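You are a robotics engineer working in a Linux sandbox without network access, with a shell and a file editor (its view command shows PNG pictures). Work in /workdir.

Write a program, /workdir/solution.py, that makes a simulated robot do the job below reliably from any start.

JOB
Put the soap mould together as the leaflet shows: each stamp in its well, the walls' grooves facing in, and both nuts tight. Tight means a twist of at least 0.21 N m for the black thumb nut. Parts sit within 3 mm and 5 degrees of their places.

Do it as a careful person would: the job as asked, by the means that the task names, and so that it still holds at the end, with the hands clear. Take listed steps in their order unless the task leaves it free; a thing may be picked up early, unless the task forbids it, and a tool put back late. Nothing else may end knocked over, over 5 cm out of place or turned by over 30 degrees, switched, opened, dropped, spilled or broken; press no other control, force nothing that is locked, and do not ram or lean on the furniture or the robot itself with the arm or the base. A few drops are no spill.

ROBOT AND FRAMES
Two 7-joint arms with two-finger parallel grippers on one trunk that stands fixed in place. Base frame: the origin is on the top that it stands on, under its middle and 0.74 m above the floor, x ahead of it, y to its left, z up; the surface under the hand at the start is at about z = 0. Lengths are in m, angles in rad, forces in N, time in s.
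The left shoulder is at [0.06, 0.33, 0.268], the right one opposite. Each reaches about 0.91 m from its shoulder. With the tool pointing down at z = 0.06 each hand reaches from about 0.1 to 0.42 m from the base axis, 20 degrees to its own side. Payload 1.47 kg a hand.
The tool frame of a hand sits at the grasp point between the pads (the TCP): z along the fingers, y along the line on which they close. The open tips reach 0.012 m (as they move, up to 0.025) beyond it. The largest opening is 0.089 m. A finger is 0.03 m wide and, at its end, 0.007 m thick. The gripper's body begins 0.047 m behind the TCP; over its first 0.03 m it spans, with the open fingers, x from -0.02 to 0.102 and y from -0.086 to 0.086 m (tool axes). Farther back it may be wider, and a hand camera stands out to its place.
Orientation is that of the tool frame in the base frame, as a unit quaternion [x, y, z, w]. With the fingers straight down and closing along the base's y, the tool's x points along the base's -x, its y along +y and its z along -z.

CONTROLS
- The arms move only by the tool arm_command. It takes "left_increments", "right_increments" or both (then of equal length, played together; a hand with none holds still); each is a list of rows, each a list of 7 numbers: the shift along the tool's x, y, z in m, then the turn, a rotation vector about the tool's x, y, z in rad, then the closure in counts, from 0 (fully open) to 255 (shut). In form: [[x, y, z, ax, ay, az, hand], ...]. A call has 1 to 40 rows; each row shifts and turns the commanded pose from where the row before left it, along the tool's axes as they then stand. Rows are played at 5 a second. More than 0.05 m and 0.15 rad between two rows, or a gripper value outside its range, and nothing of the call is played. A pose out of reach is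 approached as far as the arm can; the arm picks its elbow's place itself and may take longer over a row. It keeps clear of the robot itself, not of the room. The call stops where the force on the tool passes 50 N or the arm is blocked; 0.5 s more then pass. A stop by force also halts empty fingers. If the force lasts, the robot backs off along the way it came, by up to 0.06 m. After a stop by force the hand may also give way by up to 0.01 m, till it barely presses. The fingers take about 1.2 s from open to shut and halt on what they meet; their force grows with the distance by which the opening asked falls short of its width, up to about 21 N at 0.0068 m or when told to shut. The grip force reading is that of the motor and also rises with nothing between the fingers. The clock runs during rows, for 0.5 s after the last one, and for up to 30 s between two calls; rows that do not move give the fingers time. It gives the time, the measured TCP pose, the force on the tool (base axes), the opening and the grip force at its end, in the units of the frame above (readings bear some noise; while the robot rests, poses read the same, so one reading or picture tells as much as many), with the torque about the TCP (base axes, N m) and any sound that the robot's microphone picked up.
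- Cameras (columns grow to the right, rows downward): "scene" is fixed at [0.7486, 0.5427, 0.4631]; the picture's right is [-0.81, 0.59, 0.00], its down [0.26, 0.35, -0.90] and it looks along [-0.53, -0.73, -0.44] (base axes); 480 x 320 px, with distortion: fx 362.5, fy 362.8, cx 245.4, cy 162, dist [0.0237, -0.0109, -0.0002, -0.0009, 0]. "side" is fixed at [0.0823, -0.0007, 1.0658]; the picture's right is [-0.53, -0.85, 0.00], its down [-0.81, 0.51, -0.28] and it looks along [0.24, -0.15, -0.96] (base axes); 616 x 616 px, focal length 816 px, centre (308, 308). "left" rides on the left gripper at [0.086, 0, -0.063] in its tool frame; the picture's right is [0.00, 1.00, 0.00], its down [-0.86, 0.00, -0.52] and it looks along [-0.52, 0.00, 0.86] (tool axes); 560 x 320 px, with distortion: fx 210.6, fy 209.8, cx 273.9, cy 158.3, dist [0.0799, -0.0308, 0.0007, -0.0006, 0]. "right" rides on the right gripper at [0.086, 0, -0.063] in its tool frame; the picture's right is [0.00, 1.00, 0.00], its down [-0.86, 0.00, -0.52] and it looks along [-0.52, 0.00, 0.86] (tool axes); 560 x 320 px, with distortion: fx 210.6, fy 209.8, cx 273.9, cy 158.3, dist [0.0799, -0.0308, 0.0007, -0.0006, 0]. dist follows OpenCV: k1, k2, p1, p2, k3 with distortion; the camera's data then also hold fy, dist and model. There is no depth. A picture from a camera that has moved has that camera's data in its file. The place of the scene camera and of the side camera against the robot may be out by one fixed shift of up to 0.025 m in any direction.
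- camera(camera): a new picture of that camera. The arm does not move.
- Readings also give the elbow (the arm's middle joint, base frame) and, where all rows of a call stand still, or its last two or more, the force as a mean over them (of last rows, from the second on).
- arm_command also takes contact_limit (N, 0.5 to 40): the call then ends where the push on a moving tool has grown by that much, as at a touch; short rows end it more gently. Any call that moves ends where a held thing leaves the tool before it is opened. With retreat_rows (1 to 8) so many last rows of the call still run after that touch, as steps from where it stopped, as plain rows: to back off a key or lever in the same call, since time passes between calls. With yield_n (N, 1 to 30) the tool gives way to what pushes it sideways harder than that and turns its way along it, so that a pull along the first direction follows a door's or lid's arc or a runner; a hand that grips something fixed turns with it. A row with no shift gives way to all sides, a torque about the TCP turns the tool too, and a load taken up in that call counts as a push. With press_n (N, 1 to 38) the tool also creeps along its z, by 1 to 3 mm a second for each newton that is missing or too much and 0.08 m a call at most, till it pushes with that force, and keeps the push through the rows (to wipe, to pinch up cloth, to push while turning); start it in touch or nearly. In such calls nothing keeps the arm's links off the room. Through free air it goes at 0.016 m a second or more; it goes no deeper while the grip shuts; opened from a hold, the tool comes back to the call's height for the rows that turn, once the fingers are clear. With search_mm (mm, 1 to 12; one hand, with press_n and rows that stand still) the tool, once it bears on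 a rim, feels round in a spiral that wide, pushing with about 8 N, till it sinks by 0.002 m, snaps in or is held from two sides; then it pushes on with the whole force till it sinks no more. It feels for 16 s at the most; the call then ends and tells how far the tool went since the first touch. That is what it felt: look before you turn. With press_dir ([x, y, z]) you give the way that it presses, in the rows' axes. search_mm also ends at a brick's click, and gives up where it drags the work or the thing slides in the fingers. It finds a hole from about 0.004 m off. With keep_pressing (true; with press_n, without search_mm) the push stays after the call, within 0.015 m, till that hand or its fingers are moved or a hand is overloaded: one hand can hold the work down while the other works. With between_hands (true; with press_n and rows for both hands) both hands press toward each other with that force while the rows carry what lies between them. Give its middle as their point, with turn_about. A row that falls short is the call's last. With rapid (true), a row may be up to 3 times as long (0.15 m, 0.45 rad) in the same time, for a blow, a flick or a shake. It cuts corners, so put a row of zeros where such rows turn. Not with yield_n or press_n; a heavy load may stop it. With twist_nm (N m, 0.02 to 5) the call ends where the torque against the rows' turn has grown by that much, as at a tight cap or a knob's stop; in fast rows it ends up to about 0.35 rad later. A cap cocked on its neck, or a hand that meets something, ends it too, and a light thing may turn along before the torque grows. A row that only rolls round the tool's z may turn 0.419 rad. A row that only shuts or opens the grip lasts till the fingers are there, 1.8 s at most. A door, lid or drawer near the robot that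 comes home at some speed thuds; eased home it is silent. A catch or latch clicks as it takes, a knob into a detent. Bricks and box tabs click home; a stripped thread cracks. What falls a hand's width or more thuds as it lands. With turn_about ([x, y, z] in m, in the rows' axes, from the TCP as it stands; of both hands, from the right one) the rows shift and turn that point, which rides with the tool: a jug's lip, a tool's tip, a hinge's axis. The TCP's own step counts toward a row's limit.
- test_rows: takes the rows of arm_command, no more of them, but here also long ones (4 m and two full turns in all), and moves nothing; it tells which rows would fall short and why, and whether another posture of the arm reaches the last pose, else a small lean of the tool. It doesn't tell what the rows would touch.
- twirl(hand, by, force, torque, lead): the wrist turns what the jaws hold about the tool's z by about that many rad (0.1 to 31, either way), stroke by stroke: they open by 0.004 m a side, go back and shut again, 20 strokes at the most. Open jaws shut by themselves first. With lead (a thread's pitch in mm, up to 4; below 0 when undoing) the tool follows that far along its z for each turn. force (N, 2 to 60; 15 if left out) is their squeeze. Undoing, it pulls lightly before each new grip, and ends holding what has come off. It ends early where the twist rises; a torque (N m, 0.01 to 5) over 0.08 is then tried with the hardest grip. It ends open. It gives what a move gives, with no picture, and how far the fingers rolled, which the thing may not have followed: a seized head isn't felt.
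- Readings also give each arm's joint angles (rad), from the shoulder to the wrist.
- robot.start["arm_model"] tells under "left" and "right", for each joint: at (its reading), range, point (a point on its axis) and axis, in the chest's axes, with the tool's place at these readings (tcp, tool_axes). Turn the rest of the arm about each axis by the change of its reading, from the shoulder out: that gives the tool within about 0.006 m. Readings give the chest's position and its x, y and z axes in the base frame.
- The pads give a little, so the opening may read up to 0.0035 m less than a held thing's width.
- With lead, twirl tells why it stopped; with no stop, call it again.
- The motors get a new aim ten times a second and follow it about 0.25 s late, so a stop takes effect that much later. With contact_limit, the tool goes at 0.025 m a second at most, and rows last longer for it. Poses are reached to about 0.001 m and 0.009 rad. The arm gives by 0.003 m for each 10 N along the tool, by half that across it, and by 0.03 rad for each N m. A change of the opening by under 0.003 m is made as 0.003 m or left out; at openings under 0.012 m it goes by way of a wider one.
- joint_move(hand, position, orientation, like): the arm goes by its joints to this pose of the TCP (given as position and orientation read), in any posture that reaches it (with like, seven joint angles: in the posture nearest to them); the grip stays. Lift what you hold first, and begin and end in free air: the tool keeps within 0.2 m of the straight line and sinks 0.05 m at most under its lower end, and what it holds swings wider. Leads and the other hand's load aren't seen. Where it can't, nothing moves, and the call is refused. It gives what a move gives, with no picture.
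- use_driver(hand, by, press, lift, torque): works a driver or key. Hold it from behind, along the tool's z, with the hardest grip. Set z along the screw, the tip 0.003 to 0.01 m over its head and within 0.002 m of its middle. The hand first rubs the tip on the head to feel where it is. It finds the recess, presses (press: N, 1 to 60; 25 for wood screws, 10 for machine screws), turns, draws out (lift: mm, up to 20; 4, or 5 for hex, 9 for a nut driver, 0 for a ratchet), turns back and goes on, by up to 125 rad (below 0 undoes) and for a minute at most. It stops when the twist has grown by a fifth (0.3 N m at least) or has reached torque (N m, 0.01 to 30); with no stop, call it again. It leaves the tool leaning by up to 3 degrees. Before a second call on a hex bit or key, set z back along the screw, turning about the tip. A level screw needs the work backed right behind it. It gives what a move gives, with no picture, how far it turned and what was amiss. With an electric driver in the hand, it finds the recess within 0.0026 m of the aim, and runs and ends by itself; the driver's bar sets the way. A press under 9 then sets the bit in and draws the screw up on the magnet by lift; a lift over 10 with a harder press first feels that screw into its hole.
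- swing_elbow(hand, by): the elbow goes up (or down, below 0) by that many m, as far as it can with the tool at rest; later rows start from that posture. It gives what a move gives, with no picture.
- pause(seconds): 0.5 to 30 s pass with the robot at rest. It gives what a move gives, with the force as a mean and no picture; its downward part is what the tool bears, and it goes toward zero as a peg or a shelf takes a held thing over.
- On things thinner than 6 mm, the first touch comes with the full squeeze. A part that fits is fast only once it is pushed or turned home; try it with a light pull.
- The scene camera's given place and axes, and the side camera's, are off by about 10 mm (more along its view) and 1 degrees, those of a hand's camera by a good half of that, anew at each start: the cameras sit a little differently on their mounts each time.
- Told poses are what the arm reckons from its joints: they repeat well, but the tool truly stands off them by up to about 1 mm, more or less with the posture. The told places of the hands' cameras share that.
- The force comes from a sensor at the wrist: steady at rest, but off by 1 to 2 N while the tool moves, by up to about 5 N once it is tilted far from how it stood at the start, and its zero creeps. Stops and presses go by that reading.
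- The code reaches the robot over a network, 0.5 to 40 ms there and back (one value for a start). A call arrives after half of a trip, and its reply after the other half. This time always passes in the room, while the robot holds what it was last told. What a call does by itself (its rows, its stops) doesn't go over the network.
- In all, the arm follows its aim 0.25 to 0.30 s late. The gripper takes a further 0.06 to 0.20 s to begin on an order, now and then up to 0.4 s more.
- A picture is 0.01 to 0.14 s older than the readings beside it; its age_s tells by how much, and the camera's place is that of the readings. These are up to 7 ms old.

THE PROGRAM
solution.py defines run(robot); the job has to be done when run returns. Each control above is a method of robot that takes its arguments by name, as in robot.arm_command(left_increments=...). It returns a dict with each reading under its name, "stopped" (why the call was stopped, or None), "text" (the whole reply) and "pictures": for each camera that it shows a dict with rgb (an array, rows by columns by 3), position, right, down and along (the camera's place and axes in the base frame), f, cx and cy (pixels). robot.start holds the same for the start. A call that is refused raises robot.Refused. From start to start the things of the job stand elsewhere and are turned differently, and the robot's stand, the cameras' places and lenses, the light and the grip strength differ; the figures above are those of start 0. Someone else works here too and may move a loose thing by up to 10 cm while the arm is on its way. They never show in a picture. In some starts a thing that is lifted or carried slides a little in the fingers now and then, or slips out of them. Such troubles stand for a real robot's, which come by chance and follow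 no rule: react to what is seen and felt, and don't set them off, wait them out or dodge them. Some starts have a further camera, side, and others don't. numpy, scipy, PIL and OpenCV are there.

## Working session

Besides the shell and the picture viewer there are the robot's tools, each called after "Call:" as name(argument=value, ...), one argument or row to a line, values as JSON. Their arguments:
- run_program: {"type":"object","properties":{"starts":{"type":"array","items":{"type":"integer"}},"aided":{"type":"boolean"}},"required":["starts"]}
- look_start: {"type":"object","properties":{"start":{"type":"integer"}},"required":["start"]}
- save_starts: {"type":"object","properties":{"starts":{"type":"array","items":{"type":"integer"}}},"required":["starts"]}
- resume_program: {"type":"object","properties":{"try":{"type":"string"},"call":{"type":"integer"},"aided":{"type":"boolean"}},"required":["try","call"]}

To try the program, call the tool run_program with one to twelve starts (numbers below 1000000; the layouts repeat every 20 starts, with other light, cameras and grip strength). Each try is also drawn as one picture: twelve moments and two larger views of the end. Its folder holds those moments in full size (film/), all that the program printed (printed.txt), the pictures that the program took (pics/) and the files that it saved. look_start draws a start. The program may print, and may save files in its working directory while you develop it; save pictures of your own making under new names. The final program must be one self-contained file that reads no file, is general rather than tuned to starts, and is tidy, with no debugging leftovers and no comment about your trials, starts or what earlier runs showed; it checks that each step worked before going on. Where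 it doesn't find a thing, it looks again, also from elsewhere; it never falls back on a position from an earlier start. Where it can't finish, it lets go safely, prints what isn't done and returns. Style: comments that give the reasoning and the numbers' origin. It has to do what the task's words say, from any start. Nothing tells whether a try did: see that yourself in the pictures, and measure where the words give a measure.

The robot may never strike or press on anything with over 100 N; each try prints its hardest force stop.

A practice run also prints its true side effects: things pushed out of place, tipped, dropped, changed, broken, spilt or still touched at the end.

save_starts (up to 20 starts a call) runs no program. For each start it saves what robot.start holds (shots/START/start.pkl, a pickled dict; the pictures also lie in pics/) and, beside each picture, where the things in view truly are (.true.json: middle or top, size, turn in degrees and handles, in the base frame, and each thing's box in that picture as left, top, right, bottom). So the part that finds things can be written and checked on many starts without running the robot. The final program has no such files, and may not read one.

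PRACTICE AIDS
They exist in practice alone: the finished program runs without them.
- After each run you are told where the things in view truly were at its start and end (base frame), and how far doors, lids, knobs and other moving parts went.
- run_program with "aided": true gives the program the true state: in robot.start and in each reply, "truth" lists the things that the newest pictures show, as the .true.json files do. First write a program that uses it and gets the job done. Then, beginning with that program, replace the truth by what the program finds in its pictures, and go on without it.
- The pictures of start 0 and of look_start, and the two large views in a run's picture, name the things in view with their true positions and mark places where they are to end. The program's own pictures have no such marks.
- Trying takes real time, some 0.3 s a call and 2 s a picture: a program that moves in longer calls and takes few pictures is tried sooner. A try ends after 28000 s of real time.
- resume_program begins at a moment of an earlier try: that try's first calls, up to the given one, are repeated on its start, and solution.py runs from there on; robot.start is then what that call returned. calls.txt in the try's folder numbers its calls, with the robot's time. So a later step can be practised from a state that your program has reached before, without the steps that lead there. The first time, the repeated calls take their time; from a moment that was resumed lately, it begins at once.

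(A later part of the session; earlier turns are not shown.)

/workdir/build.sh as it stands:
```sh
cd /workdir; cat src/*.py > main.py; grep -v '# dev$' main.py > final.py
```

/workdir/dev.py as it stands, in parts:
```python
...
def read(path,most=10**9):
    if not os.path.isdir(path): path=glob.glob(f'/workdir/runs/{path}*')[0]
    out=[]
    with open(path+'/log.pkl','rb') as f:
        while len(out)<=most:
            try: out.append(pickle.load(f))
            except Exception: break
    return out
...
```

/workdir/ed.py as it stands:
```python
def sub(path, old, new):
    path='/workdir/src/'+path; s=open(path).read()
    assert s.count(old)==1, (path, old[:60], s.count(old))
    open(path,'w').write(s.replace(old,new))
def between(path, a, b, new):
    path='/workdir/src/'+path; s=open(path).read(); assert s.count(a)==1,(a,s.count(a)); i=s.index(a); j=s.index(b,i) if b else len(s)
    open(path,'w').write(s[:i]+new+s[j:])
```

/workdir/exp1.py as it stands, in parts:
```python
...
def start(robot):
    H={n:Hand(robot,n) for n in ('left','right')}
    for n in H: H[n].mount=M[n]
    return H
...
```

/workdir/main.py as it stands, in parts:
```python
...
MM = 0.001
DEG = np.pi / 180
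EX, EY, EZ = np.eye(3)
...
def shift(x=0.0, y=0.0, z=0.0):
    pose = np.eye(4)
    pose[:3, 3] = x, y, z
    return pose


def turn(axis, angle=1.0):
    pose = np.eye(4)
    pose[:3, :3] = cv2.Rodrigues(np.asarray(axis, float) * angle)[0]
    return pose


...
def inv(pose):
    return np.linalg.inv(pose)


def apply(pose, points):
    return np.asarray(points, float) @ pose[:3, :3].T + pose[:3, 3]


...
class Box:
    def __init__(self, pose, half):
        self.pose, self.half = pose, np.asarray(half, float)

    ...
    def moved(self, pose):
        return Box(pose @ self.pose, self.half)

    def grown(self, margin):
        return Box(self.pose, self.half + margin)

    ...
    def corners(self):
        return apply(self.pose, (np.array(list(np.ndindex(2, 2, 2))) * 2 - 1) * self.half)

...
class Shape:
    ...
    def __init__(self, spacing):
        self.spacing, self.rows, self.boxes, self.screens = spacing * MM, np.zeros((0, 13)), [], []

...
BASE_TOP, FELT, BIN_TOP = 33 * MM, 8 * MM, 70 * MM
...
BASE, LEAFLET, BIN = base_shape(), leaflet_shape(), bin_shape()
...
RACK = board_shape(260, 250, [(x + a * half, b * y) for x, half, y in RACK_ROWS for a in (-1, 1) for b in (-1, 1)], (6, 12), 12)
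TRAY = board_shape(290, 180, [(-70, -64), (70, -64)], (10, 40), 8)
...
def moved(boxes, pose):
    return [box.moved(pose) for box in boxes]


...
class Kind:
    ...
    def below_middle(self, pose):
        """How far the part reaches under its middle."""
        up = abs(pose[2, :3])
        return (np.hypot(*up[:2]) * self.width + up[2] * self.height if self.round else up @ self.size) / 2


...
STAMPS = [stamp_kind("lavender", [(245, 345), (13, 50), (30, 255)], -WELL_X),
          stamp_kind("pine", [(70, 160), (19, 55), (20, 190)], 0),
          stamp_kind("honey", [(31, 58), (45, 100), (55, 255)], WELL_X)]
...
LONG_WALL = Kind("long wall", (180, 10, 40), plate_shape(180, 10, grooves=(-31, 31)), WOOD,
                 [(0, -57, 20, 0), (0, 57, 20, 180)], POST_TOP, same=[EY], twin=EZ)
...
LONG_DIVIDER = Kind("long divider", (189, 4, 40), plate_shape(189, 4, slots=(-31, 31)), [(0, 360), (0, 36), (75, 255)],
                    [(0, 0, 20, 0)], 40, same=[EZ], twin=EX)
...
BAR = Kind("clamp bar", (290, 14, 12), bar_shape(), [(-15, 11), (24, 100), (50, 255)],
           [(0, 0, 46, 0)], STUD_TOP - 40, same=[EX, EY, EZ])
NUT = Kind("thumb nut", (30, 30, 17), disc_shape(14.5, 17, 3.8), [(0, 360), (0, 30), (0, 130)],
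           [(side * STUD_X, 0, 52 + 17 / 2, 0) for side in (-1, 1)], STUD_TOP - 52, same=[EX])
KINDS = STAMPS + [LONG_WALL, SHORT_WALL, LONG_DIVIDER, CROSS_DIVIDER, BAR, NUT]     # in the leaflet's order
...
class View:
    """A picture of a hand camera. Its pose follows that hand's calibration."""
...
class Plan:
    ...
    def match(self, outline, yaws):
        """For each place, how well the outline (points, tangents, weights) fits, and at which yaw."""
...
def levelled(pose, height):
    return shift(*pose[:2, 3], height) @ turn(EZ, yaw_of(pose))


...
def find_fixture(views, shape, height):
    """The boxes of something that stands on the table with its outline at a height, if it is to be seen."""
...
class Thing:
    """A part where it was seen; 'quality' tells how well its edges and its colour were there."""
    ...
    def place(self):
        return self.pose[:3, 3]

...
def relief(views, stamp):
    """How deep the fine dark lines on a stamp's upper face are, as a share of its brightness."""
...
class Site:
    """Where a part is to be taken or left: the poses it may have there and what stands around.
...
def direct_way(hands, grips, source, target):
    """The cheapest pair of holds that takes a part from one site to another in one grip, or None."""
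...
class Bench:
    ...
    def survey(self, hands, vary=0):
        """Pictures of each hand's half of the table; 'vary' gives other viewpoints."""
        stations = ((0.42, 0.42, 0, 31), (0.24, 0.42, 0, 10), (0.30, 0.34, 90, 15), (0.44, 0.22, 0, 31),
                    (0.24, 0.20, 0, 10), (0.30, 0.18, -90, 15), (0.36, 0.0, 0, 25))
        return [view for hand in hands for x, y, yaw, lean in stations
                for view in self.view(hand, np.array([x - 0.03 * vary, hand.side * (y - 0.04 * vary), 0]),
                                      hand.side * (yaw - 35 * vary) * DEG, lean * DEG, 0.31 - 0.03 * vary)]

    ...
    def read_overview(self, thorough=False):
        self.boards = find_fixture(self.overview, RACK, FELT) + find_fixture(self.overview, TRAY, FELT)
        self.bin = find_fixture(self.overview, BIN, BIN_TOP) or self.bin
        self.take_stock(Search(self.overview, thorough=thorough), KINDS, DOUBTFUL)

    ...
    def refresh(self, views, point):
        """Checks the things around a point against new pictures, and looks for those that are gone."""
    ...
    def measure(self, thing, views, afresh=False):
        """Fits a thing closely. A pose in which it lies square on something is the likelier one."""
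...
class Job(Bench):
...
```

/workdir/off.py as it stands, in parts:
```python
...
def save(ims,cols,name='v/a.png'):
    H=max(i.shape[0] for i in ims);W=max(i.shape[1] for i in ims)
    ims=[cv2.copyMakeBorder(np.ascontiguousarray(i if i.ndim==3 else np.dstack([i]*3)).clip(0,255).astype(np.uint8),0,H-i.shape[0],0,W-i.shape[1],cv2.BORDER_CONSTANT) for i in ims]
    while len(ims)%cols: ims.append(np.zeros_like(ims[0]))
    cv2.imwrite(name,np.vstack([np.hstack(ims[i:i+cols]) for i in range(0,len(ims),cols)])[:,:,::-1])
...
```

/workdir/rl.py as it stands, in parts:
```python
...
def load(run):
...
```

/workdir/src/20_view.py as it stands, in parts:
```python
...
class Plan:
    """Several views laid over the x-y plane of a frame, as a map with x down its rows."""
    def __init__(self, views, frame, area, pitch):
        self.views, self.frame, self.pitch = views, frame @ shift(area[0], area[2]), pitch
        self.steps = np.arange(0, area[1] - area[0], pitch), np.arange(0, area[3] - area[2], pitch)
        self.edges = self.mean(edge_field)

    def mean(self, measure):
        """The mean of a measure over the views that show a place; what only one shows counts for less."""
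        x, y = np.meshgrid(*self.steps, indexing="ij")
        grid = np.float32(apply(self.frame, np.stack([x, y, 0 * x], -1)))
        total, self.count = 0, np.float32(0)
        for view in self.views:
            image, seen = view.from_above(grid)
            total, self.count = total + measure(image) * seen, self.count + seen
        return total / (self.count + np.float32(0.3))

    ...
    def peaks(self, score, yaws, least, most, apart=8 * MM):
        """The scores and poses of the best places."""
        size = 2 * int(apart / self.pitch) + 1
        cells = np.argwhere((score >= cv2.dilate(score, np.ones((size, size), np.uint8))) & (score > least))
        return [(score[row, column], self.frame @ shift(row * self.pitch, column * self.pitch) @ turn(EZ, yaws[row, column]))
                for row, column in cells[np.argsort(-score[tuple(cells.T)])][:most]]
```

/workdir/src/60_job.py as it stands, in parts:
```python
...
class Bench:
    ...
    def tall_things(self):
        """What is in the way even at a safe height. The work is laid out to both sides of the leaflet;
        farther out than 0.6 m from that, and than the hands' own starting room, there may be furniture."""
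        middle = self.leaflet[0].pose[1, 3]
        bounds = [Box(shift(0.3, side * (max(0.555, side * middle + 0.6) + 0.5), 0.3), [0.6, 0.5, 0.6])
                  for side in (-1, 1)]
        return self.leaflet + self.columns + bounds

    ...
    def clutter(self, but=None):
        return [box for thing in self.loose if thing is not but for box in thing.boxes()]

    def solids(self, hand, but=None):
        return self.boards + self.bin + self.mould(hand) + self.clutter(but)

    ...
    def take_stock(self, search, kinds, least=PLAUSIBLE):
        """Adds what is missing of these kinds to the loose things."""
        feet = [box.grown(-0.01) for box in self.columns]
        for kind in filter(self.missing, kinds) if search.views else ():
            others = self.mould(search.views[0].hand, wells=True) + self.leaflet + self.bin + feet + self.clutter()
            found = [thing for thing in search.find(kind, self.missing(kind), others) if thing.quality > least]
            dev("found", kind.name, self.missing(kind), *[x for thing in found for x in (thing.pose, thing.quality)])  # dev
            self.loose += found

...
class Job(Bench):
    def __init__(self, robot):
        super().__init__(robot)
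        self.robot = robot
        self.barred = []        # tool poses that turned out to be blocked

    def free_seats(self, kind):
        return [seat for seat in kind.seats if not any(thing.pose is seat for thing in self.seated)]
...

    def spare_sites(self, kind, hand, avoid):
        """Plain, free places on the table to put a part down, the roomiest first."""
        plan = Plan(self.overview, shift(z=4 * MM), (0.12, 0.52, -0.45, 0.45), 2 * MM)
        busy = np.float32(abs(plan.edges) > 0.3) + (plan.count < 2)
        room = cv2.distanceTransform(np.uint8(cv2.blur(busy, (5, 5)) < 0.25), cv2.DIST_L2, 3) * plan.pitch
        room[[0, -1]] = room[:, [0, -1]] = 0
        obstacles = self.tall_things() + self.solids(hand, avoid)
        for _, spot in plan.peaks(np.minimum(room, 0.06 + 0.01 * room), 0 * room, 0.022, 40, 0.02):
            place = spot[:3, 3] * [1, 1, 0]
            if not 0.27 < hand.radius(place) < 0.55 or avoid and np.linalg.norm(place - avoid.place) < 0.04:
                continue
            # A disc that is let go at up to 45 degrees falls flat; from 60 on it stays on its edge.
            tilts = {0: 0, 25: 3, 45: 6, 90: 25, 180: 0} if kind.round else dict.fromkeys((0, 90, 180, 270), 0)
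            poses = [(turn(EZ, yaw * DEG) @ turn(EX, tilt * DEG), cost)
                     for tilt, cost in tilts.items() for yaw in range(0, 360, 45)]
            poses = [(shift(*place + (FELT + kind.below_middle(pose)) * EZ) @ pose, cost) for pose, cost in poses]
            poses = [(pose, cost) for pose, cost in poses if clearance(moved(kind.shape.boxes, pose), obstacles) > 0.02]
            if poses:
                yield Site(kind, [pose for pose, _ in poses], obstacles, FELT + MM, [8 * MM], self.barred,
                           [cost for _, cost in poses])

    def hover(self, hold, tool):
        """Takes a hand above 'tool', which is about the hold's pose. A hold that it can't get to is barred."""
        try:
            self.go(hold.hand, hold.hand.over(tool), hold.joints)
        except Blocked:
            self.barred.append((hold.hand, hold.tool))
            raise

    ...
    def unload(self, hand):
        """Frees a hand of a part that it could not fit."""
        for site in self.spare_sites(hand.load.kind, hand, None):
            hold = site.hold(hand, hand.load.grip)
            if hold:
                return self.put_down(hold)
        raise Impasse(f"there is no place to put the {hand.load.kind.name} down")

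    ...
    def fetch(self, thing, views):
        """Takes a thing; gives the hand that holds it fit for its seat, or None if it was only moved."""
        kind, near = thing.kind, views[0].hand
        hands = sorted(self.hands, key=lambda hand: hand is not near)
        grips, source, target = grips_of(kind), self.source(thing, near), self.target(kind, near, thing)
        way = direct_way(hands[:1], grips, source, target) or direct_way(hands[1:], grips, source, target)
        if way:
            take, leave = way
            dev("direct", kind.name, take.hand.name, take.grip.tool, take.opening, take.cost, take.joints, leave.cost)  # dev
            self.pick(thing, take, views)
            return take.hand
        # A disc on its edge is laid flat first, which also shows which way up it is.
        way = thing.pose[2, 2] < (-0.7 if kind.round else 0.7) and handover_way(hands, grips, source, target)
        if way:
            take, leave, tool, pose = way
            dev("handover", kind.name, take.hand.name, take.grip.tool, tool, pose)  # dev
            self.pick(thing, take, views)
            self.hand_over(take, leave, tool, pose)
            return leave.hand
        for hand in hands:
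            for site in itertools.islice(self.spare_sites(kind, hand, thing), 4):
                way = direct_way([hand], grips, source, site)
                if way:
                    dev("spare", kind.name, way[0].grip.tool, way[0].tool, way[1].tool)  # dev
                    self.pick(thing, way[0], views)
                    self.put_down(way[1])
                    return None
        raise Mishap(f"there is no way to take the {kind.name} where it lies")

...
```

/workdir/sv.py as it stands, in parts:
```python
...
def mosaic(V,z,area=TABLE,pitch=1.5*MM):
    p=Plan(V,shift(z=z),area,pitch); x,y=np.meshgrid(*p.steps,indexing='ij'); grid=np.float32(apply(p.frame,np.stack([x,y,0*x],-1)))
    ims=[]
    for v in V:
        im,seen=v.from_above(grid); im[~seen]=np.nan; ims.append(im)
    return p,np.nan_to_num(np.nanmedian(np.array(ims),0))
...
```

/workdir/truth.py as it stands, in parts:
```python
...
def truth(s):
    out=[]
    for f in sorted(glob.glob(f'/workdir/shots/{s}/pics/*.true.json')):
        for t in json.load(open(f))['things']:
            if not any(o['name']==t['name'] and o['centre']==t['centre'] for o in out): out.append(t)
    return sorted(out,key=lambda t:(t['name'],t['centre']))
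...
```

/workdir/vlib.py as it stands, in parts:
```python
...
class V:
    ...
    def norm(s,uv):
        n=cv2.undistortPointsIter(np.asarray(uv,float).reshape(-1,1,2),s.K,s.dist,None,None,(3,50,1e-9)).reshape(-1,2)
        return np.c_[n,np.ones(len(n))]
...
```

```bash
cd /workdir && export OMP_NUM_THREADS=1 OPENBLAS_NUM_THREADS=1 && cat > /tmp/e1.py <<'EOF'
from ed import *
between('60_job.py','    def spare_sites(self','    def hover(self','''    def spare_sites(self, kind, hand, avoid):
        """Plain, free places to put a part down, the roomiest first."""
        plan = Plan(self.overview, shift(z=4 * MM), (0.14, 0.54, -0.54, 0.54), 2 * MM)
        free = np.uint8((cv2.blur(np.float32(abs(plan.edges) > 0.3), (5, 5)) < 0.25) & (plan.count > 1))
        free[[0, -1]] = free[:, [0, -1]] = 0
        obstacles = self.tall_things() + self.solids(hand, avoid)
        for box in obstacles:
            # A part may lie on a board's felt, but not across its edge.
            outline = cv2.convexHull(plan.cells(box.corners())[:, ::-1].copy())
            cv2.drawContours(free, [outline], 0, 0, cv2.FILLED if box.top > FELT + MM else 1)
        room = cv2.distanceTransform(free, cv2.DIST_L2, 3) * plan.pitch
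        off_reach = abs(np.linalg.norm((plan.grid - hand.shoulder)[..., :2], axis=-1) - 0.41)
        # A disc that is let go at up to 45 degrees falls flat; from 60 on it stays on its edge.
        tilts = {0: 0, 25: 3, 45: 6, 90: 25, 180: 0} if kind.round else dict.fromkeys((0, 90, 180, 270), 0)
        attitudes = [(turn(EZ, yaw * DEG) @ turn(EX, tilt * DEG), cost) for tilt, cost in tilts.items() for yaw in range(0, 360, 45)]
        for _, spot in plan.peaks((room - 0.05 * off_reach) * (off_reach < 0.14), 0 * room, 0.015, 40, 0.02):
            poses, costs = [], []
            for attitude, cost in attitudes:
                pose = shift(*spot[:2, 3], FELT + kind.below_middle(attitude)) @ attitude
                cells = plan.cells(apply(pose, 1.25 * kind.core)).clip(0, np.array(room.shape) - 1)
                if room[tuple(cells.T)].min() > 0.008:
                    poses.append(pose), costs.append(cost)
            if poses and not (avoid and np.linalg.norm((spot[:3, 3] - avoid.place)[:2]) < 0.04):
                yield Site(kind, poses, obstacles, FELT + MM, [8 * MM], self.barred, costs)

''')
sub('20_view.py','''        self.steps = np.arange(0, area[1] - area[0], pitch), np.arange(0, area[3] - area[2], pitch)
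        self.edges = self.mean(edge_field)
''','''        self.steps = np.arange(0, area[1] - area[0], pitch), np.arange(0, area[3] - area[2], pitch)
        self.edges = self.mean(edge_field)

    @property
    def grid(self):
        x, y = np.meshgrid(*self.steps, indexing="ij")
        return np.float32(apply(self.frame, np.stack([x, y, 0 * x], -1)))

    def cells(self, points):
        return np.int32(np.round(apply(inv(self.frame), points)[:, :2] / self.pitch))
''')
sub('20_view.py','''        x, y = np.meshgrid(*self.steps, indexing="ij")
        grid = np.float32(apply(self.frame, np.stack([x, y, 0 * x], -1)))
        total, self.count = 0, np.float32(0)
''','''        grid, total, self.count = self.grid, 0, np.float32(0)
''')
EOF
python /tmp/e1.py && sh build.sh && (python mock.py 7 & python mock.py 18; wait)
```

```text
   378 handover short wall right <41.0 20.0 -0.0|r-90.0 p0.0 y-180.0> <-14.0 0.0 -27.0|r-0.0 p0.0 y180.0> <360.0 0.0 230.0|r135.0 p-0.0 y0.0>
   608 spare thumb nut <16.5 0.0 13.8|r180.0 p50.0 y-0.0> <255.0 -277.8 31.5|r-180.0 p-40.0 y90.0> <351.9 -374.0 46.1|r180.0 p5.0 y-0.0>
The mould is together and both nuts are tight.
7 calls 817 bad [] 11 s
   691 spare thumb nut <-14.4 0.0 13.8|r180.0 p-70.0 y0.0> <203.0 -230.6 32.9|r180.0 p-22.0 y-90.0> <331.7 -314.3 44.5|r180.0 p-25.0 y45.0>
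The mould is together and both nuts are tight.
18 calls 804 bad [] 20 s
```

```bash
cd /workdir && export OMP_NUM_THREADS=1 OPENBLAS_NUM_THREADS=1 && cat rl.py truth.py | head -60 && cat > t15.py <<'EOF'
# initial search with current code on the 020 surveys, against truth; spare sites
import sys,time,pickle
from sv import *
import main
from truth import truth
dev.quiet=True
def bench(s):
    V,B,L=survey(f'020_start{s}')
    J=Job.__new__(Job); start=pickle.load(open(f'/workdir/shots/{s%20}/start.pkl','rb'))
    class R: pass
    r=R(); r.start=start; Job.__init__(J,r)
    H={h.name:h for h in J.hands}
    for v in V: H[v.hand.name].mount=v.hand.mount
    for v in V: v.hand=H[v.hand.name]
    J.overview=V; J.bases={H[n]:levelled(b,BASE_TOP) for n,b in B.items()}; J.leaflet=moved(LEAFLET.boxes,L)
    return J
if __name__=='__main__':
  for s in map(int,sys.argv[1:]):
    J=bench(s); t=time.time(); J.read_overview(); T=truth(s%20)
    out=[]
    for th in J.loose:
        c=[x for x in T if th.kind.name.split()[-1] in x['name'] and (th.kind is NUT or x['name']==th.kind.name)]
        d=min(np.linalg.norm(np.array(x['centre'])-th.place) for x in c)
        if d>0.006 or th.quality<0.55: out.append(f'{th.kind.name} d={d*1000:.0f} q={th.quality:.2f} {dev.fmt(th.pose)}')
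    print(s,len(J.loose),'found',round(time.time()-t),'s',len(J.boards),len(J.bin),out)
    line=[]
    for k in (STAMPS[0],LONG_WALL,LONG_DIVIDER,BAR):
        for h in J.hands:
            S=list(J.spare_sites(k,h,None)); line.append(f'{k.name[:9]}/{h.name[0]}:{len(S)}')
    print('   ',*line,flush=True)
    pickle.dump([(th.kind.name,th.pose) for th in J.loose],open(f'/tmp/loose{s}.pkl','wb'))
EOF
(python t15.py 102 103 104 105 106 107 > /tmp/a.txt 2>&1 & python t15.py 108 110 111 114 116 118 > /tmp/b.txt 2>&1; wait); cat /tmp/a.txt /tmp/b.txt
```

```text
# views of a run with its mounts
from off import *
from truth import truth
import re,glob
def load(run):
    log,H,V=views_of(run); B={}
    def P(g):
        x=np.array(g,float); M=shift(*x[:3]*MM); M[:3,:3]=Rotation.from_euler('xyz',x[3:],degrees=True).as_matrix(); return M
    pat=r'<(\S+) (\S+) (\S+)\|r(\S+) p(\S+) y(\S+)>'
    for l in open(glob.glob(f'runs/{run}*')[0]+'/dev.txt'):
        m=re.match(r'\d+ base (\w+) '+pat+r' .* mount '+pat,l)
        if m: B[m.group(1)]=P(m.groups()[1:7]); H[m.group(1)].mount=P(m.groups()[7:])
    W={}
    for n in V:
        for v in V[n]: v.mask_fingers(); W[v.call]=v
    return log,H,W,B
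import json,glob
def truth(s):
    out=[]
    for f in sorted(glob.glob(f'/workdir/shots/{s}/pics/*.true.json')):
        for t in json.load(open(f))['things']:
            if not any(o['name']==t['name'] and o['centre']==t['centre'] for o in out): out.append(t)
    return sorted(out,key=lambda t:(t['name'],t['centre']))
if __name__=='__main__':
    for s in range(20):
        T=truth(s)
        print('==',s,len(T))
        line=''
        for t in T:
            n=''.join(w[:2] for w in t['name'].split())
            c=t['centre']
            line+=f"{n}({c[0]*1000:.0f},{c[1]*1000:.0f},{c[2]*1000:.0f}|{t['yaw']:.0f}{'|T'+str(t['tilt']) if t['tilt'] else ''}) "
        print(line)
102 16 found 39 s 32 1 ['thumb nut d=138 q=0.63 <348.5 -261.2 8.8|r-1.0 p-0.1 y0.0>']
    lavender /l:3 lavender /r:2 long wall/l:0 long wall/r:0 long divi/l:0 long divi/r:0 clamp bar/l:0 clamp bar/r:0
103 16 found 44 s 32 1 ['thumb nut d=278 q=0.70 <150.1 -131.4 12.3|r37.6 p11.5 y-168.1>']
    lavender /l:4 lavender /r:5 long wall/l:2 long wall/r:2 long divi/l:2 long divi/r:2 clamp bar/l:0 clamp bar/r:0
104 16 found 36 s 32 1 ['clamp bar d=12 q=0.55 <258.0 -458.2 8.7|r5.9 p1.0 y175.1>', 'thumb nut d=291 q=0.65 <278.5 -554.4 11.0|r1.4 p-1.6 y-0.0>']
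    lavender /l:2 lavender /r:2 long wall/l:2 long wall/r:1 long divi/l:2 long divi/r:1 clamp bar/l:0 clamp bar/r:0
105 16 found 39 s 32 1 ['thumb nut d=143 q=0.65 <338.0 -225.4 16.4|r0.3 p0.2 y0.0>']
    lavender /l:4 lavender /r:4 long wall/l:1 long wall/r:2 long divi/l:1 long divi/r:1 clamp bar/l:0 clamp bar/r:0
106 16 found 37 s 32 1 ['thumb nut d=73 q=0.60 <354.2 -458.1 8.6|r-0.2 p-2.4 y0.0>']
    lavender /l:1 lavender /r:3 long wall/l:1 long wall/r:0 long divi/l:1 long divi/r:0 clamp bar/l:0 clamp bar/r:0
107 16 found 45 s 32 1 ['thumb nut d=103 q=0.63 <209.5 -355.9 17.1|r1.6 p-0.2 y0.0>', 'thumb nut d=5 q=0.43 <254.4 -259.8 12.5|r-3.0 p11.5 y-0.4>']
    lavender /l:1 lavender /r:2 long wall/l:0 long wall/r:0 long divi/l:0 long divi/r:0 clamp bar/l:0 clamp bar/r:0
108 16 found 36 s 32 1 ['thumb nut d=240 q=0.75 <178.0 -150.1 15.7|r0.8 p-0.3 y-0.0>']
    lavender /l:3 lavender /r:4 long wall/l:2 long wall/r:2 long divi/l:2 long divi/r:2 clamp bar/l:1 clamp bar/r:1
110 16 found 39 s 32 1 ['thumb nut d=277 q=0.59 <285.5 -450.7 7.4|r6.6 p2.9 y136.2>']
    lavender /l:3 lavender /r:3 long wall/l:0 long wall/r:0 long divi/l:0 long divi/r:0 clamp bar/l:0 clamp bar/r:0
111 16 found 35 s 32 1 ['thumb nut d=98 q=0.68 <185.3 -335.5 16.1|r0.9 p-0.1 y-0.0>']
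    lavender /l:1 lavender /r:2 long wall/l:0 long wall/r:0 long divi/l:0 long divi/r:0 clamp bar/l:0 clamp bar/r:0
114 16 found 69 s 32 1 ['clamp bar d=2 q=0.41 <263.4 -481.2 11.4|r8.1 p-1.3 y177.5>', 'thumb nut d=953 q=0.57 <113.8 629.2 16.2|r53.9 p-0.6 y-90.9>']
    lavender /l:5 lavender /r:7 long wall/l:1 long wall/r:0 long divi/l:1 long divi/r:0 clamp bar/l:0 clamp bar/r:0
116 16 found 42 s 32 1 ['thumb nut d=151 q=0.65 <185.1 -336.2 16.3|r0.8 p0.3 y0.0>']
    lavender /l:2 lavender /r:3 long wall/l:0 long wall/r:0 long divi/l:0 long divi/r:0 clamp bar/l:0 clamp bar/r:0
118 16 found 36 s 32 1 ['thumb nut d=81 q=0.66 <197.9 -310.3 17.0|r1.2 p-0.3 y-0.0>']
    lavender /l:5 lavender /r:3 long wall/l:3 long wall/r:1 long divi/l:3 long divi/r:1 clamp bar/l:2 clamp bar/r:1
```

```bash
cd /workdir && export OMP_NUM_THREADS=1 OPENBLAS_NUM_THREADS=1 && cat > t16.py <<'EOF'
from t15 import *
import warnings; warnings.simplefilter('ignore')
out=[]
for s in map(int,sys.argv[1:]):
    J=bench(s); J.boards = find_fixture(J.overview, RACK, FELT) + find_fixture(J.overview, TRAY, FELT); J.bin=find_fixture(J.overview, BIN, BIN_TOP)
    J.loose=[Thing(next(k for k in KINDS if k.name==n),p) for n,p in pickle.load(open(f'/tmp/loose{s}.pkl','rb'))]
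    plan,im=mosaic(J.overview,0.004,(0.05, 0.62, -0.68, 0.68),2*MM)
    im=255*(im/255)**0.7
    free = np.uint8((cv2.blur(np.float32(abs(plan.edges) > 0.3), (5, 5)) < 0.25) & (plan.count > 1))
    im2=im.copy(); im2[free==0]=im2[free==0]*0.5+[120,0,0]
    for box in J.tall_things()+J.solids(J.hands[0]):
        cv2.drawContours(im2,[cv2.convexHull(plan.cells(box.corners())[:, ::-1].copy())],0,(0,0,255),1)
    out+=[np.ascontiguousarray(x[::-1,::-1]) for x in (im,im2)]
save(out,2)
EOF
python t16.py 102 107 114
```

```text
(no output)
```

View /workdir/v/a.png

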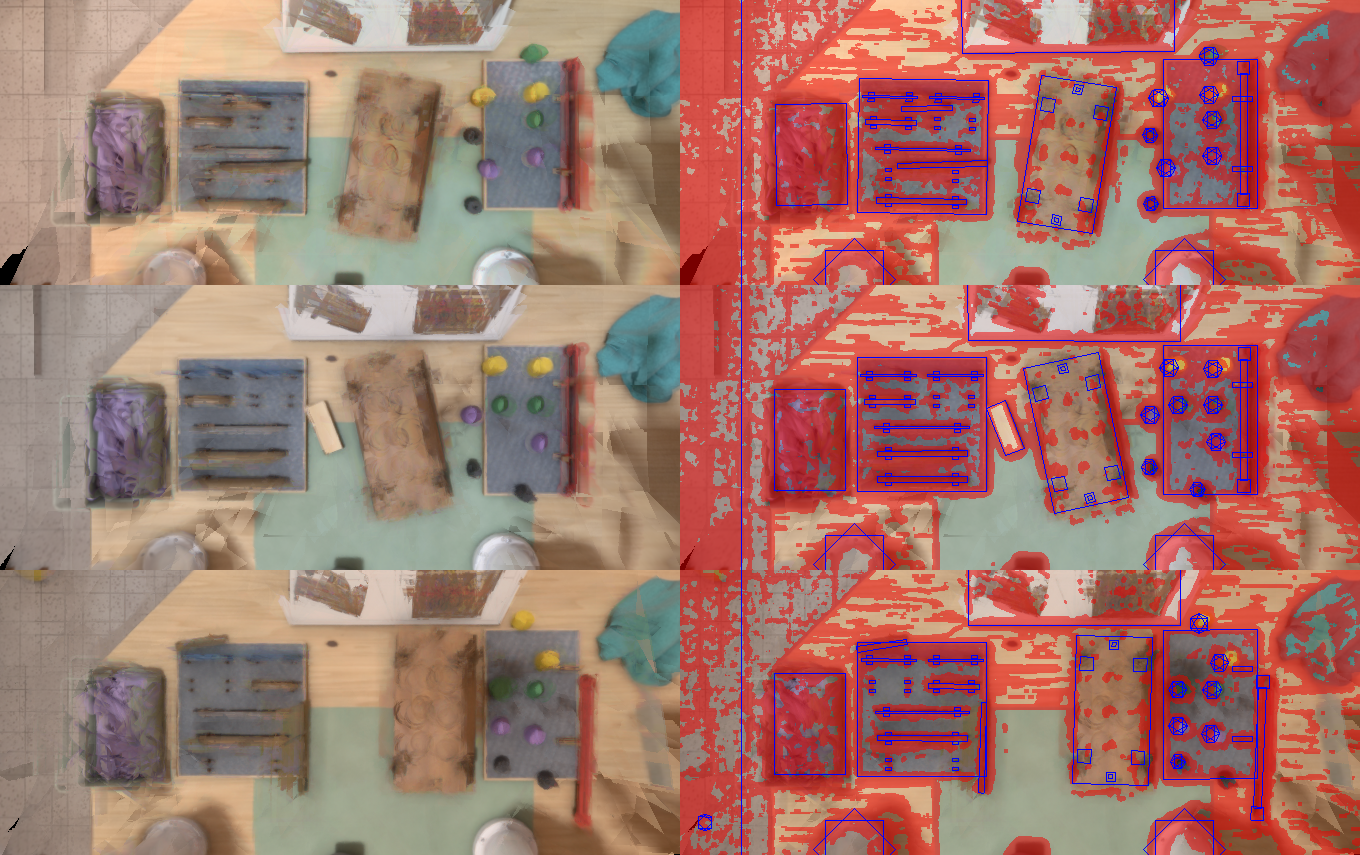

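```bash
cd /workdir && export OMP_NUM_THREADS=1 OPENBLAS_NUM_THREADS=1 && cat > /tmp/e2.py <<'EOF'
from ed import *
between('60_job.py','        """Plain, free places to put','        obstacles = self.tall_things() + self.solids(hand, avoid)\n        for box','''        """Free places among the work to put a part down, the roomiest first."""
        middle = self.leaflet[0].pose[1, 3]
        plan = Plan([], np.eye(4), (0.13, 0.54, middle - 0.44, middle + 0.44), 2 * MM)
        free = np.zeros(plan.grid.shape[:2], np.uint8)
        free[1:-1, 1:-1] = 1
''')
sub('60_job.py','''        feet = [box.grown(-0.01) for box in self.columns]
''','''        barren = self.bin + [box.grown(-0.01) for box in self.tall_things()]
''')
sub('60_job.py','''wells=True) + self.leaflet + self.bin + feet + self.clutter()''','''wells=True) + barren + self.clutter()''')
EOF
python /tmp/e2.py && sh build.sh && cat >> t15.py <<'EOF'
    J.loose=[t for t in J.loose if t.kind not in STAMPS]; line=[]
    for k in (LONG_WALL,LONG_DIVIDER,BAR):
        for h in J.hands:
            S=list(J.spare_sites(k,h,None)); line.append(f'{k.name[:9]}/{h.name[0]}:{len(S)}')
    print('    later',*line,flush=True)
EOF
(python t15.py 102 103 104 105 106 107 > /tmp/a.txt 2>&1 & python t15.py 108 110 111 114 116 118 > /tmp/b.txt 2>&1; wait); cat /tmp/a.txt /tmp/b.txt
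```

```text
102 16 found 38 s 32 1 ['thumb nut d=138 q=0.63 <348.5 -261.2 8.8|r-1.0 p-0.1 y0.0>']
    lavender /l:12 lavender /r:20 long wall/l:4 long wall/r:11 long divi/l:3 long divi/r:10 clamp bar/l:1 clamp bar/r:7
    later long wall/l:4 long wall/r:9 long divi/l:3 long divi/r:9 clamp bar/l:1 clamp bar/r:4
103 16 found 44 s 32 1 ['thumb nut d=278 q=0.70 <150.1 -131.4 12.3|r37.6 p11.5 y-168.1>']
    lavender /l:14 lavender /r:7 long wall/l:8 long wall/r:3 long divi/l:8 long divi/r:3 clamp bar/l:5 clamp bar/r:2
    later long wall/l:8 long wall/r:3 long divi/l:8 long divi/r:3 clamp bar/l:5 clamp bar/r:1
104 16 found 36 s 32 1 ['clamp bar d=12 q=0.55 <258.0 -458.2 8.7|r5.9 p1.0 y175.1>', 'thumb nut d=291 q=0.65 <278.5 -554.4 11.0|r1.4 p-1.6 y-0.0>']
    lavender /l:8 lavender /r:14 long wall/l:3 long wall/r:3 long divi/l:3 long divi/r:3 clamp bar/l:0 clamp bar/r:1
    later long wall/l:3 long wall/r:5 long divi/l:3 long divi/r:5 clamp bar/l:0 clamp bar/r:2
105 16 found 39 s 32 1 ['thumb nut d=143 q=0.65 <338.0 -225.4 16.4|r0.3 p0.2 y0.0>']
    lavender /l:7 lavender /r:8 long wall/l:5 long wall/r:2 long divi/l:5 long divi/r:2 clamp bar/l:2 clamp bar/r:0
    later long wall/l:5 long wall/r:2 long divi/l:5 long divi/r:2 clamp bar/l:2 clamp bar/r:1
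106 16 found 37 s 32 1 ['thumb nut d=73 q=0.60 <354.2 -458.1 8.6|r-0.2 p-2.4 y0.0>']
    lavender /l:8 lavender /r:9 long wall/l:4 long wall/r:2 long divi/l:4 long divi/r:2 clamp bar/l:2 clamp bar/r:2
    later long wall/l:4 long wall/r:3 long divi/l:4 long divi/r:3 clamp bar/l:2 clamp bar/r:2
107 16 found 44 s 32 1 ['thumb nut d=103 q=0.63 <209.5 -355.9 17.1|r1.6 p-0.2 y0.0>', 'thumb nut d=5 q=0.43 <254.4 -259.8 12.5|r-3.0 p11.5 y-0.4>']
    lavender /l:10 lavender /r:13 long wall/l:4 long wall/r:3 long divi/l:3 long divi/r:3 clamp bar/l:0 clamp bar/r:1
    later long wall/l:4 long wall/r:3 long divi/l:3 long divi/r:3 clamp bar/l:0 clamp bar/r:0
108 16 found 38 s 32 1 ['thumb nut d=240 q=0.75 <178.0 -150.1 15.7|r0.8 p-0.3 y-0.0>']
    lavender /l:10 lavender /r:9 long wall/l:4 long wall/r:4 long divi/l:4 long divi/r:5 clamp bar/l:1 clamp bar/r:2
    later long wall/l:4 long wall/r:5 long divi/l:4 long divi/r:5 clamp bar/l:1 clamp bar/r:3
110 16 found 41 s 32 1 ['thumb nut d=277 q=0.59 <285.5 -450.7 7.4|r6.6 p2.9 y136.2>']
    lavender /l:5 lavender /r:8 long wall/l:2 long wall/r:2 long divi/l:2 long divi/r:2 clamp bar/l:0 clamp bar/r:0
    later long wall/l:2 long wall/r:4 long divi/l:2 long divi/r:4 clamp bar/l:0 clamp bar/r:0
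111 16 found 37 s 32 1 ['thumb nut d=98 q=0.68 <185.3 -335.5 16.1|r0.9 p-0.1 y-0.0>']
    lavender /l:4 lavender /r:8 long wall/l:2 long wall/r:1 long divi/l:2 long divi/r:1 clamp bar/l:0 clamp bar/r:0
    later long wall/l:2 long wall/r:3 long divi/l:2 long divi/r:3 clamp bar/l:0 clamp bar/r:0
114 16 found 67 s 32 1 ['clamp bar d=2 q=0.41 <263.4 -481.2 11.4|r8.1 p-1.3 y177.5>', 'thumb nut d=92 q=0.56 <207.1 -403.5 17.8|r-4.3 p-0.5 y0.0>']
    lavender /l:9 lavender /r:12 long wall/l:5 long wall/r:4 long divi/l:5 long divi/r:4 clamp bar/l:3 clamp bar/r:3
    later long wall/l:5 long wall/r:5 long divi/l:5 long divi/r:5 clamp bar/l:3 clamp bar/r:3
116 16 found 40 s 32 1 ['thumb nut d=151 q=0.65 <185.1 -336.2 16.3|r0.8 p0.3 y0.0>']
    lavender /l:11 lavender /r:11 long wall/l:6 long wall/r:2 long divi/l:6 long divi/r:2 clamp bar/l:0 clamp bar/r:2
    later long wall/l:5 long wall/r:3 long divi/l:5 long divi/r:3 clamp bar/l:0 clamp bar/r:0
118 16 found 37 s 32 1 ['thumb nut d=81 q=0.66 <197.9 -310.3 17.0|r1.2 p-0.3 y-0.0>']
    lavender /l:8 lavender /r:7 long wall/l:1 long wall/r:1 long divi/l:1 long divi/r:1 clamp bar/l:1 clamp bar/r:0
    later long wall/l:1 long wall/r:3 long divi/l:1 long divi/r:3 clamp bar/l:1 clamp bar/r:1
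```

```bash
cd /workdir && export OMP_NUM_THREADS=1 OPENBLAS_NUM_THREADS=1 && cat > /tmp/e3.py <<'EOF'
from ed import *
sub('60_job.py','''        self.barred = []        # tool poses that turned out to be blocked
''','''        self.barred = []        # tool poses that turned out to be blocked
        self.origin = None      # the site that the latest part was taken from
''')
sub('60_job.py','''        for site in self.spare_sites(hand.load.kind, hand, None):
''','''        for site in itertools.chain(self.spare_sites(hand.load.kind, hand, None), [self.origin]):
''')
sub('60_job.py','''        way = direct_way(hands[:1], grips, source, target) or''','''        self.origin = source
        way = direct_way(hands[:1], grips, source, target) or''')
EOF
python /tmp/e3.py && sh build.sh; sed -n 1,45p runs/020_start107*/dev.txt | cut -c1-220; cat off.py | head -30
```

```text
45 rough base <327.3 -112.8 33.7|r0.0 p0.1 y12.4> 0.80
60 calibration 0.76
60 base right <322.7 -113.9 33.0|r0.0 p-0.0 y-168.2> 0.76 mount <0.2 3.2 1.6|r0.0 p0.2 y0.7>
76 calibration 0.75
76 base left <322.7 -113.8 33.0|r0.0 p-0.0 y-168.0> 0.75 mount <0.2 -2.9 -9.1|r0.2 p-0.4 y-0.6>
76 leaflet <577.8 -108.4 136.0|r-0.9 p-62.0 y0.5>
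76 found lavender stamp 2 <358.6 -261.4 7.5|r-1.0 p0.9 y-0.0> 0.78 <305.5 -393.1 16.4|r-0.6 p1.6 y-0.0> 0.74
76 found pine stamp 2 <378.5 -386.5 15.4|r-1.1 p0.4 y-0.0> 0.76 <378.7 -316.4 15.3|r0.4 p-0.4 y-0.0> 0.67
76 found honey stamp 2 <450.7 -386.5 15.4|r-1.1 p-1.4 y0.0> 0.76 <453.5 -299.5 15.5|r-1.4 p-0.2 y0.0> 0.72
76 found long wall 2 <229.7 194.5 28.7|r1.5 p0.0 y90.1> 0.83 <281.6 194.6 28.7|r0.7 p0.2 y90.1> 0.78
76 found short wall 2 <385.7 258.8 28.2|r-0.0 p0.3 y90.1> 0.77 <332.7 28.0 5.2|r-90.5 p-0.0 y-158.3> 0.74
76 found long divider 1 <333.7 194.7 28.7|r0.2 p0.1 y90.1> 0.72
76 found cross divider 2 <437.3 263.0 26.1|r0.0 p0.3 y90.2> 0.70 <437.4 127.9 28.1|r0.0 p0.3 y89.9> 0.65
76 found clamp bar 1 <349.7 -449.4 21.8|r-1.5 p0.2 y-0.1> 0.75
76 found thumb nut 2 <209.7 -356.3 17.0|r0.8 p-1.2 y-0.0> 0.64 <199.9 422.4 13.2|r104.5 p-0.8 y93.1> 0.45
83   measure lavender stamp <305.8 -392.9 15.0|r0.5 p2.1 y-0.0> 0.79 -> <306.0 -392.9 15.3|r0.0 p0.0 y-0.0> 0.77
83 direct lavender stamp right <0.0 0.0 23.5|r180.0 p-0.0 y0.0> 0.0540 0.48 [-0.25 -0.30 0.00 3.01 -0.00 0.43 -0.25] 1.00
88   last look [-0.1 -0.1 0.3]m 0.81 92.85
88   measure lavender stamp <305.7 -393.0 15.2|r-0.4 p2.8 y-0.0> 0.81 -> <305.7 -393.0 15.2|r-0.4 p2.8 y-0.0> 0.81
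90   last look [0.5 1.8 -1.1]m 0.0000 102.90
90 MISHAP the lavender stamp is no longer where it was 
98   measure lavender stamp <359.1 -261.0 7.8|r-0.3 p0.9 y-0.0> 0.81 -> <359.0 -261.0 7.3|r0.0 p-0.0 y179.5> 0.81
98 direct lavender stamp right <0.0 0.0 23.5|r180.0 p-0.0 y0.0> 0.0540 0.26 [0.23 -0.08 0.00 2.83 -0.00 0.39 0.75] 1.00
104   last look [-0.2 0.3 -1.5]m 0.67 91.70
104   measure lavender stamp <359.1 -260.9 7.6|r0.5 p0.7 y0.0> 0.80 -> <359.0 -260.9 7.3|r0.0 p0.0 y0.0> 0.79
106   last look [-0.5 0.0 -0.9]m 0.60 103.06
106   measure lavender stamp <359.0 -261.0 7.5|r0.3 p0.4 y0.0> 0.75 -> <359.0 -261.0 7.3|r0.0 p0.0 y-0.0> 0.74
109   shut 0.0353 [-0.94 -1.24 3.68] [-0.02 0.06 -0.01]
114   in hand [0.79 -0.10 -0.00] [0.79 -0.10 -0.00] [0.79 -0.10 -0.00]
114   base <0.1 -0.1 0.1|r0.0 p-0.0 y-0.0> 0.73 391.88 0.73
116   in hand [0.71 -0.02 0.00] [0.71 -0.01 0.00] [0.71 -0.02 0.00]
117   feed [0.1 0.4 0.0]m [-0.26 0.17 0.63] [-30.0 40.0 10.0]m True
129   check lavender stamp <-0.3 -0.3 -0.1|r0.1 p-0.3 y0.0> 0.75 216.78
135   refresh lavender stamp <306.4 -393.3 14.0|r1.5 p-0.5 y97.2> 0.0000 144.89
135 found lavender stamp 1 <332.9 -319.8 15.4|r1.3 p1.0 y0.0> 0.84
141   measure lavender stamp <332.9 -319.5 15.9|r0.1 p1.9 y0.0> 0.77 -> <332.9 -319.4 15.3|r0.0 p-0.0 y133.0> 0.74
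141 direct lavender stamp right <0.0 0.0 23.5|r180.0 p-0.0 y0.0> 0.0540 0.25 [0.04 -0.23 0.00 2.94 -0.00 0.43 0.04] 1.04
147   last look [0.0 -0.1 0.4]m 0.84 92.63
147   measure lavender stamp <332.8 -319.6 15.6|r-0.5 p2.0 y-0.0> 0.80 -> <332.8 -319.6 15.6|r-0.5 p2.0 y-0.0> 0.80
149   last look [-0.8 -0.3 -0.6]m 0.77 102.84
149   measure lavender stamp <332.8 -319.7 15.8|r1.8 p0.4 y103.4> 0.76 -> <332.8 -319.7 15.8|r1.8 p0.4 y103.4> 0.76
152   shut 0.0353 [0.26 0.03 0.15] [-20.0 30.0 0.0]m
157   in hand [0.73 0.20 -0.01] [0.75 1.03 0.00] [0.73 0.20 -0.01]
157   base <-0.1 -0.0 -0.0|r0.0 p0.0 y-0.0> 0.79 337.80 0.79
159   in hand [0.57 0.20 0.00] [0.60 1.08 0.00] [0.57 0.20 0.00]
# offline helpers
from main import *
import dev, time
np.set_printoptions(suppress=True,precision=2,linewidth=170)
class FH:
    def __init__(s,name): s.name=name; s.mount=np.eye(4); s.opening=0.089
def views_of(run):
    log=dev.read(run); H={n:FH(n) for n in ('left','right')}; V={'left':[],'right':[]}
    for i,(name,kw,r) in enumerate(log):
        for n in H:
            if n+'_opening' in r: H[n].opening=r[n+'_opening']; H[n].pose=shift(*r[n+'_position'])
        if name=='camera' and kw['camera'] in H:
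            n=kw['camera']; v=View(r['pictures'][n],H[n]); v.raw=r['pictures'][n]['rgb']; v.call=i; V[n].append(v)
    return log,H,V
def draw(v,items,sc=2,gamma=1.0,mask=False):
    im=cv2.resize((255*(v.raw/255.)**gamma).astype(np.uint8),None,fx=sc,fy=sc,interpolation=cv2.INTER_CUBIC)
    for it in items:
        shape,pose=it[:2]
        pts=shape.visible_edges(apply(inv(pose),v.pose[:3,3]))[0]
        if not len(pts): continue
        for u in v.project(apply(pose,pts)):
            if abs(u).max()<2000: cv2.circle(im,tuple(((u+0.5)*sc-0.5).round().astype(int)),1 if sc>2 else 0,it[2] if len(it)>2 else (0,255,0),-1)
    if mask:
        m=cv2.resize(v.fingers,None,fx=sc,fy=sc,interpolation=cv2.INTER_NEAREST)
        cv2.drawContours(im,cv2.findContours(m,cv2.RETR_LIST,cv2.CHAIN_APPROX_NONE)[0],-1,(255,0,255),1)
    return im
def save(ims,cols,name='v/a.png'):
    H=max(i.shape[0] for i in ims);W=max(i.shape[1] for i in ims)
    ims=[cv2.copyMakeBorder(np.ascontiguousarray(i if i.ndim==3 else np.dstack([i]*3)).clip(0,255).astype(np.uint8),0,H-i.shape[0],0,W-i.shape[1],cv2.BORDER_CONSTANT) for i in ims]
    while len(ims)%cols: ims.append(np.zeros_like(ims[0]))
```

```bash
cd /workdir && export OMP_NUM_THREADS=1 OPENBLAS_NUM_THREADS=1 && cat > t17.py <<'EOF'
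# new measure() + relief() on the inspect views of run 020, against truth
from t15 import *
for s in map(int,sys.argv[1:]):
    J=bench(s); J.boards = find_fixture(J.overview, RACK, FELT) + find_fixture(J.overview, TRAY, FELT); J.bin=find_fixture(J.overview, BIN, BIN_TOP)
    K={k.name:k for k in KINDS}; T=truth(s%20); H={h.name:h for h in J.hands}
    J.loose=[Thing(K[n],p) for n,p in pickle.load(open(f'/tmp/loose{s}.pkl','rb'))]
    d=glob.glob(f'runs/020_start{s}*')[0]
    log=dev.read(d,1100); FHs={n:FH(n) for n in H}; cams={}
    for n in H: FHs[n].mount=H[n].mount
    for i,(name,kw,r) in enumerate(log):
        for k in H:
            if k+'_opening' in r: FHs[k].opening=r[k+'_opening']; FHs[k].pose=shift(*r[k+'_position'])
        if name=='camera': cams[i]=(kw['camera'],FHs[kw['camera']].opening,FHs[kw['camera']].pose)
    def view(i):
        n,o,p=cams[i]; H[n].opening=o; H[n].pose=p; return View(log[i][2]['pictures'][n],H[n])
    last=None; errs=[]; rel=[]
    for l in open(d+'/dev.txt'):
        m=re.match(r'(\d+) +measure (\w+ \w+) .* -> '+pat,l)
        if m: last=(K[m.group(2)],P(m.groups()[2:]))
        m=re.match(r'(\d+) (direct|handover) ',l)
        if not m or int(m.group(1))>=len(log): continue
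        n=int(m.group(1)); V=[view(i) for i in sorted(i for i in cams if i<=n)[-2:]]; kind,pose=last
        th=next((t for t in J.loose if t.kind is kind and np.linalg.norm(t.place-pose[:3,3])<0.015),None)
        if th is None: th=Thing(kind,pose); J.loose.append(th)
        J.refresh(V,th.place.copy())
        if th not in J.loose:
            th2=next((t for t in J.loose if t.kind is kind and np.linalg.norm(t.place-pose[:3,3])<0.015),None)
            print(' ',s,n,kind.name,'lost in refresh; again:',th2 and dev.fmt(th2.pose))
            if not th2: continue
            th=th2
        J.measure(th,V,afresh=True); J.loose.remove(th)
        c=min((x for x in T if kind.name.split()[-1] in x['name']),key=lambda x:np.linalg.norm(np.array(x['centre'])-th.place))
        e=(th.place-c['centre'])*1000; tilt=np.degrees(th.tilt); tt=c['tilt'] or 0
        r=relief(V,th) if kind in STAMPS else 1
        if kind in STAMPS: rel.append(round(r*100,1))
        if np.linalg.norm(e)>20:
            if kind is not NUT: print(' ',s,n,kind.name,'moved',dev.fmt(th.pose),round(th.quality,2))
            else: print(' ',s,n,'nut2',dev.fmt(th.pose),round(th.quality,2))
        else:
            errs.append(np.linalg.norm(e))
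            if np.linalg.norm(e)>2 or abs(min(tilt,180-tilt)-min(tt,180-tt))>5 or th.quality<0.55: print(' ',s,n,kind.name,e.round(1),'tilt',round(tilt),tt,'q',round(th.quality,2))
    print(s,'mean err',round(np.mean(errs),2),'relief',rel,flush=True); del log
EOF
(python t17.py 102 103 104 105 106 107 > /tmp/a.txt 2>&1 & python t17.py 108 110 111 114 116 118 > /tmp/b.txt 2>&1; wait); cat /tmp/a.txt /tmp/b.txt
```

```text
  102 142 lavender stamp moved <344.2 -326.7 15.9|r0.0 p-0.0 y0.0> 0.74
  102 291 honey stamp [0.4 0.3 2. ] tilt 3 0 q 0.82
102 mean err 0.93 relief [np.float32(3.9), np.float32(3.6), np.float32(4.7), np.float32(4.8), np.float32(4.5), np.float32(2.8), np.float32(3.0)]
Traceback (most recent call last):
  File "/workdir/t17.py", line 34, in <module>
    r=relief(V,th) if kind in STAMPS else 1
      ~~~~~~^^^^^^
  File "/workdir/main.py", line 732, in relief
    dev("  relief", np.array(depths) * 100)  # dev
    ~~~^^^^^^^^^^^^^^^^^^^^^^^^^^^^^^^^^^^^
  File "/workdir/dev.py", line 57, in dev
    line=' '.join(fmt(x) for x in a)
  File "/workdir/dev.py", line 57, in <genexpr>
    line=' '.join(fmt(x) for x in a)
                  ~~~^^^
  File "/workdir/dev.py", line 52, in fmt
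    if 0<abs(a).max()<0.045 and len(a)==3: return '['+' '.join('%.1f'%(x*1000) for x in a)+']m'
         ~~~~~~~~~~^^
ValueError: zero-size array to reduction operation maximum which has no identity
  108 217 pine stamp [ 4.1 -9.7  0.1] tilt 0 0 q 0.92
Traceback (most recent call last):
  File "/workdir/t17.py", line 34, in <module>
    r=relief(V,th) if kind in STAMPS else 1
      ~~~~~~^^^^^^
  File "/workdir/main.py", line 732, in relief
    dev("  relief", np.array(depths) * 100)  # dev
    ~~~^^^^^^^^^^^^^^^^^^^^^^^^^^^^^^^^^^^^
  File "/workdir/dev.py", line 57, in dev
    line=' '.join(fmt(x) for x in a)
  File "/workdir/dev.py", line 57, in <genexpr>
    line=' '.join(fmt(x) for x in a)
                  ~~~^^^
  File "/workdir/dev.py", line 52, in fmt
    if 0<abs(a).max()<0.045 and len(a)==3: return '['+' '.join('%.1f'%(x*1000) for x in a)+']m'
         ~~~~~~~~~~^^
ValueError: zero-size array to reduction operation maximum which has no identity
```

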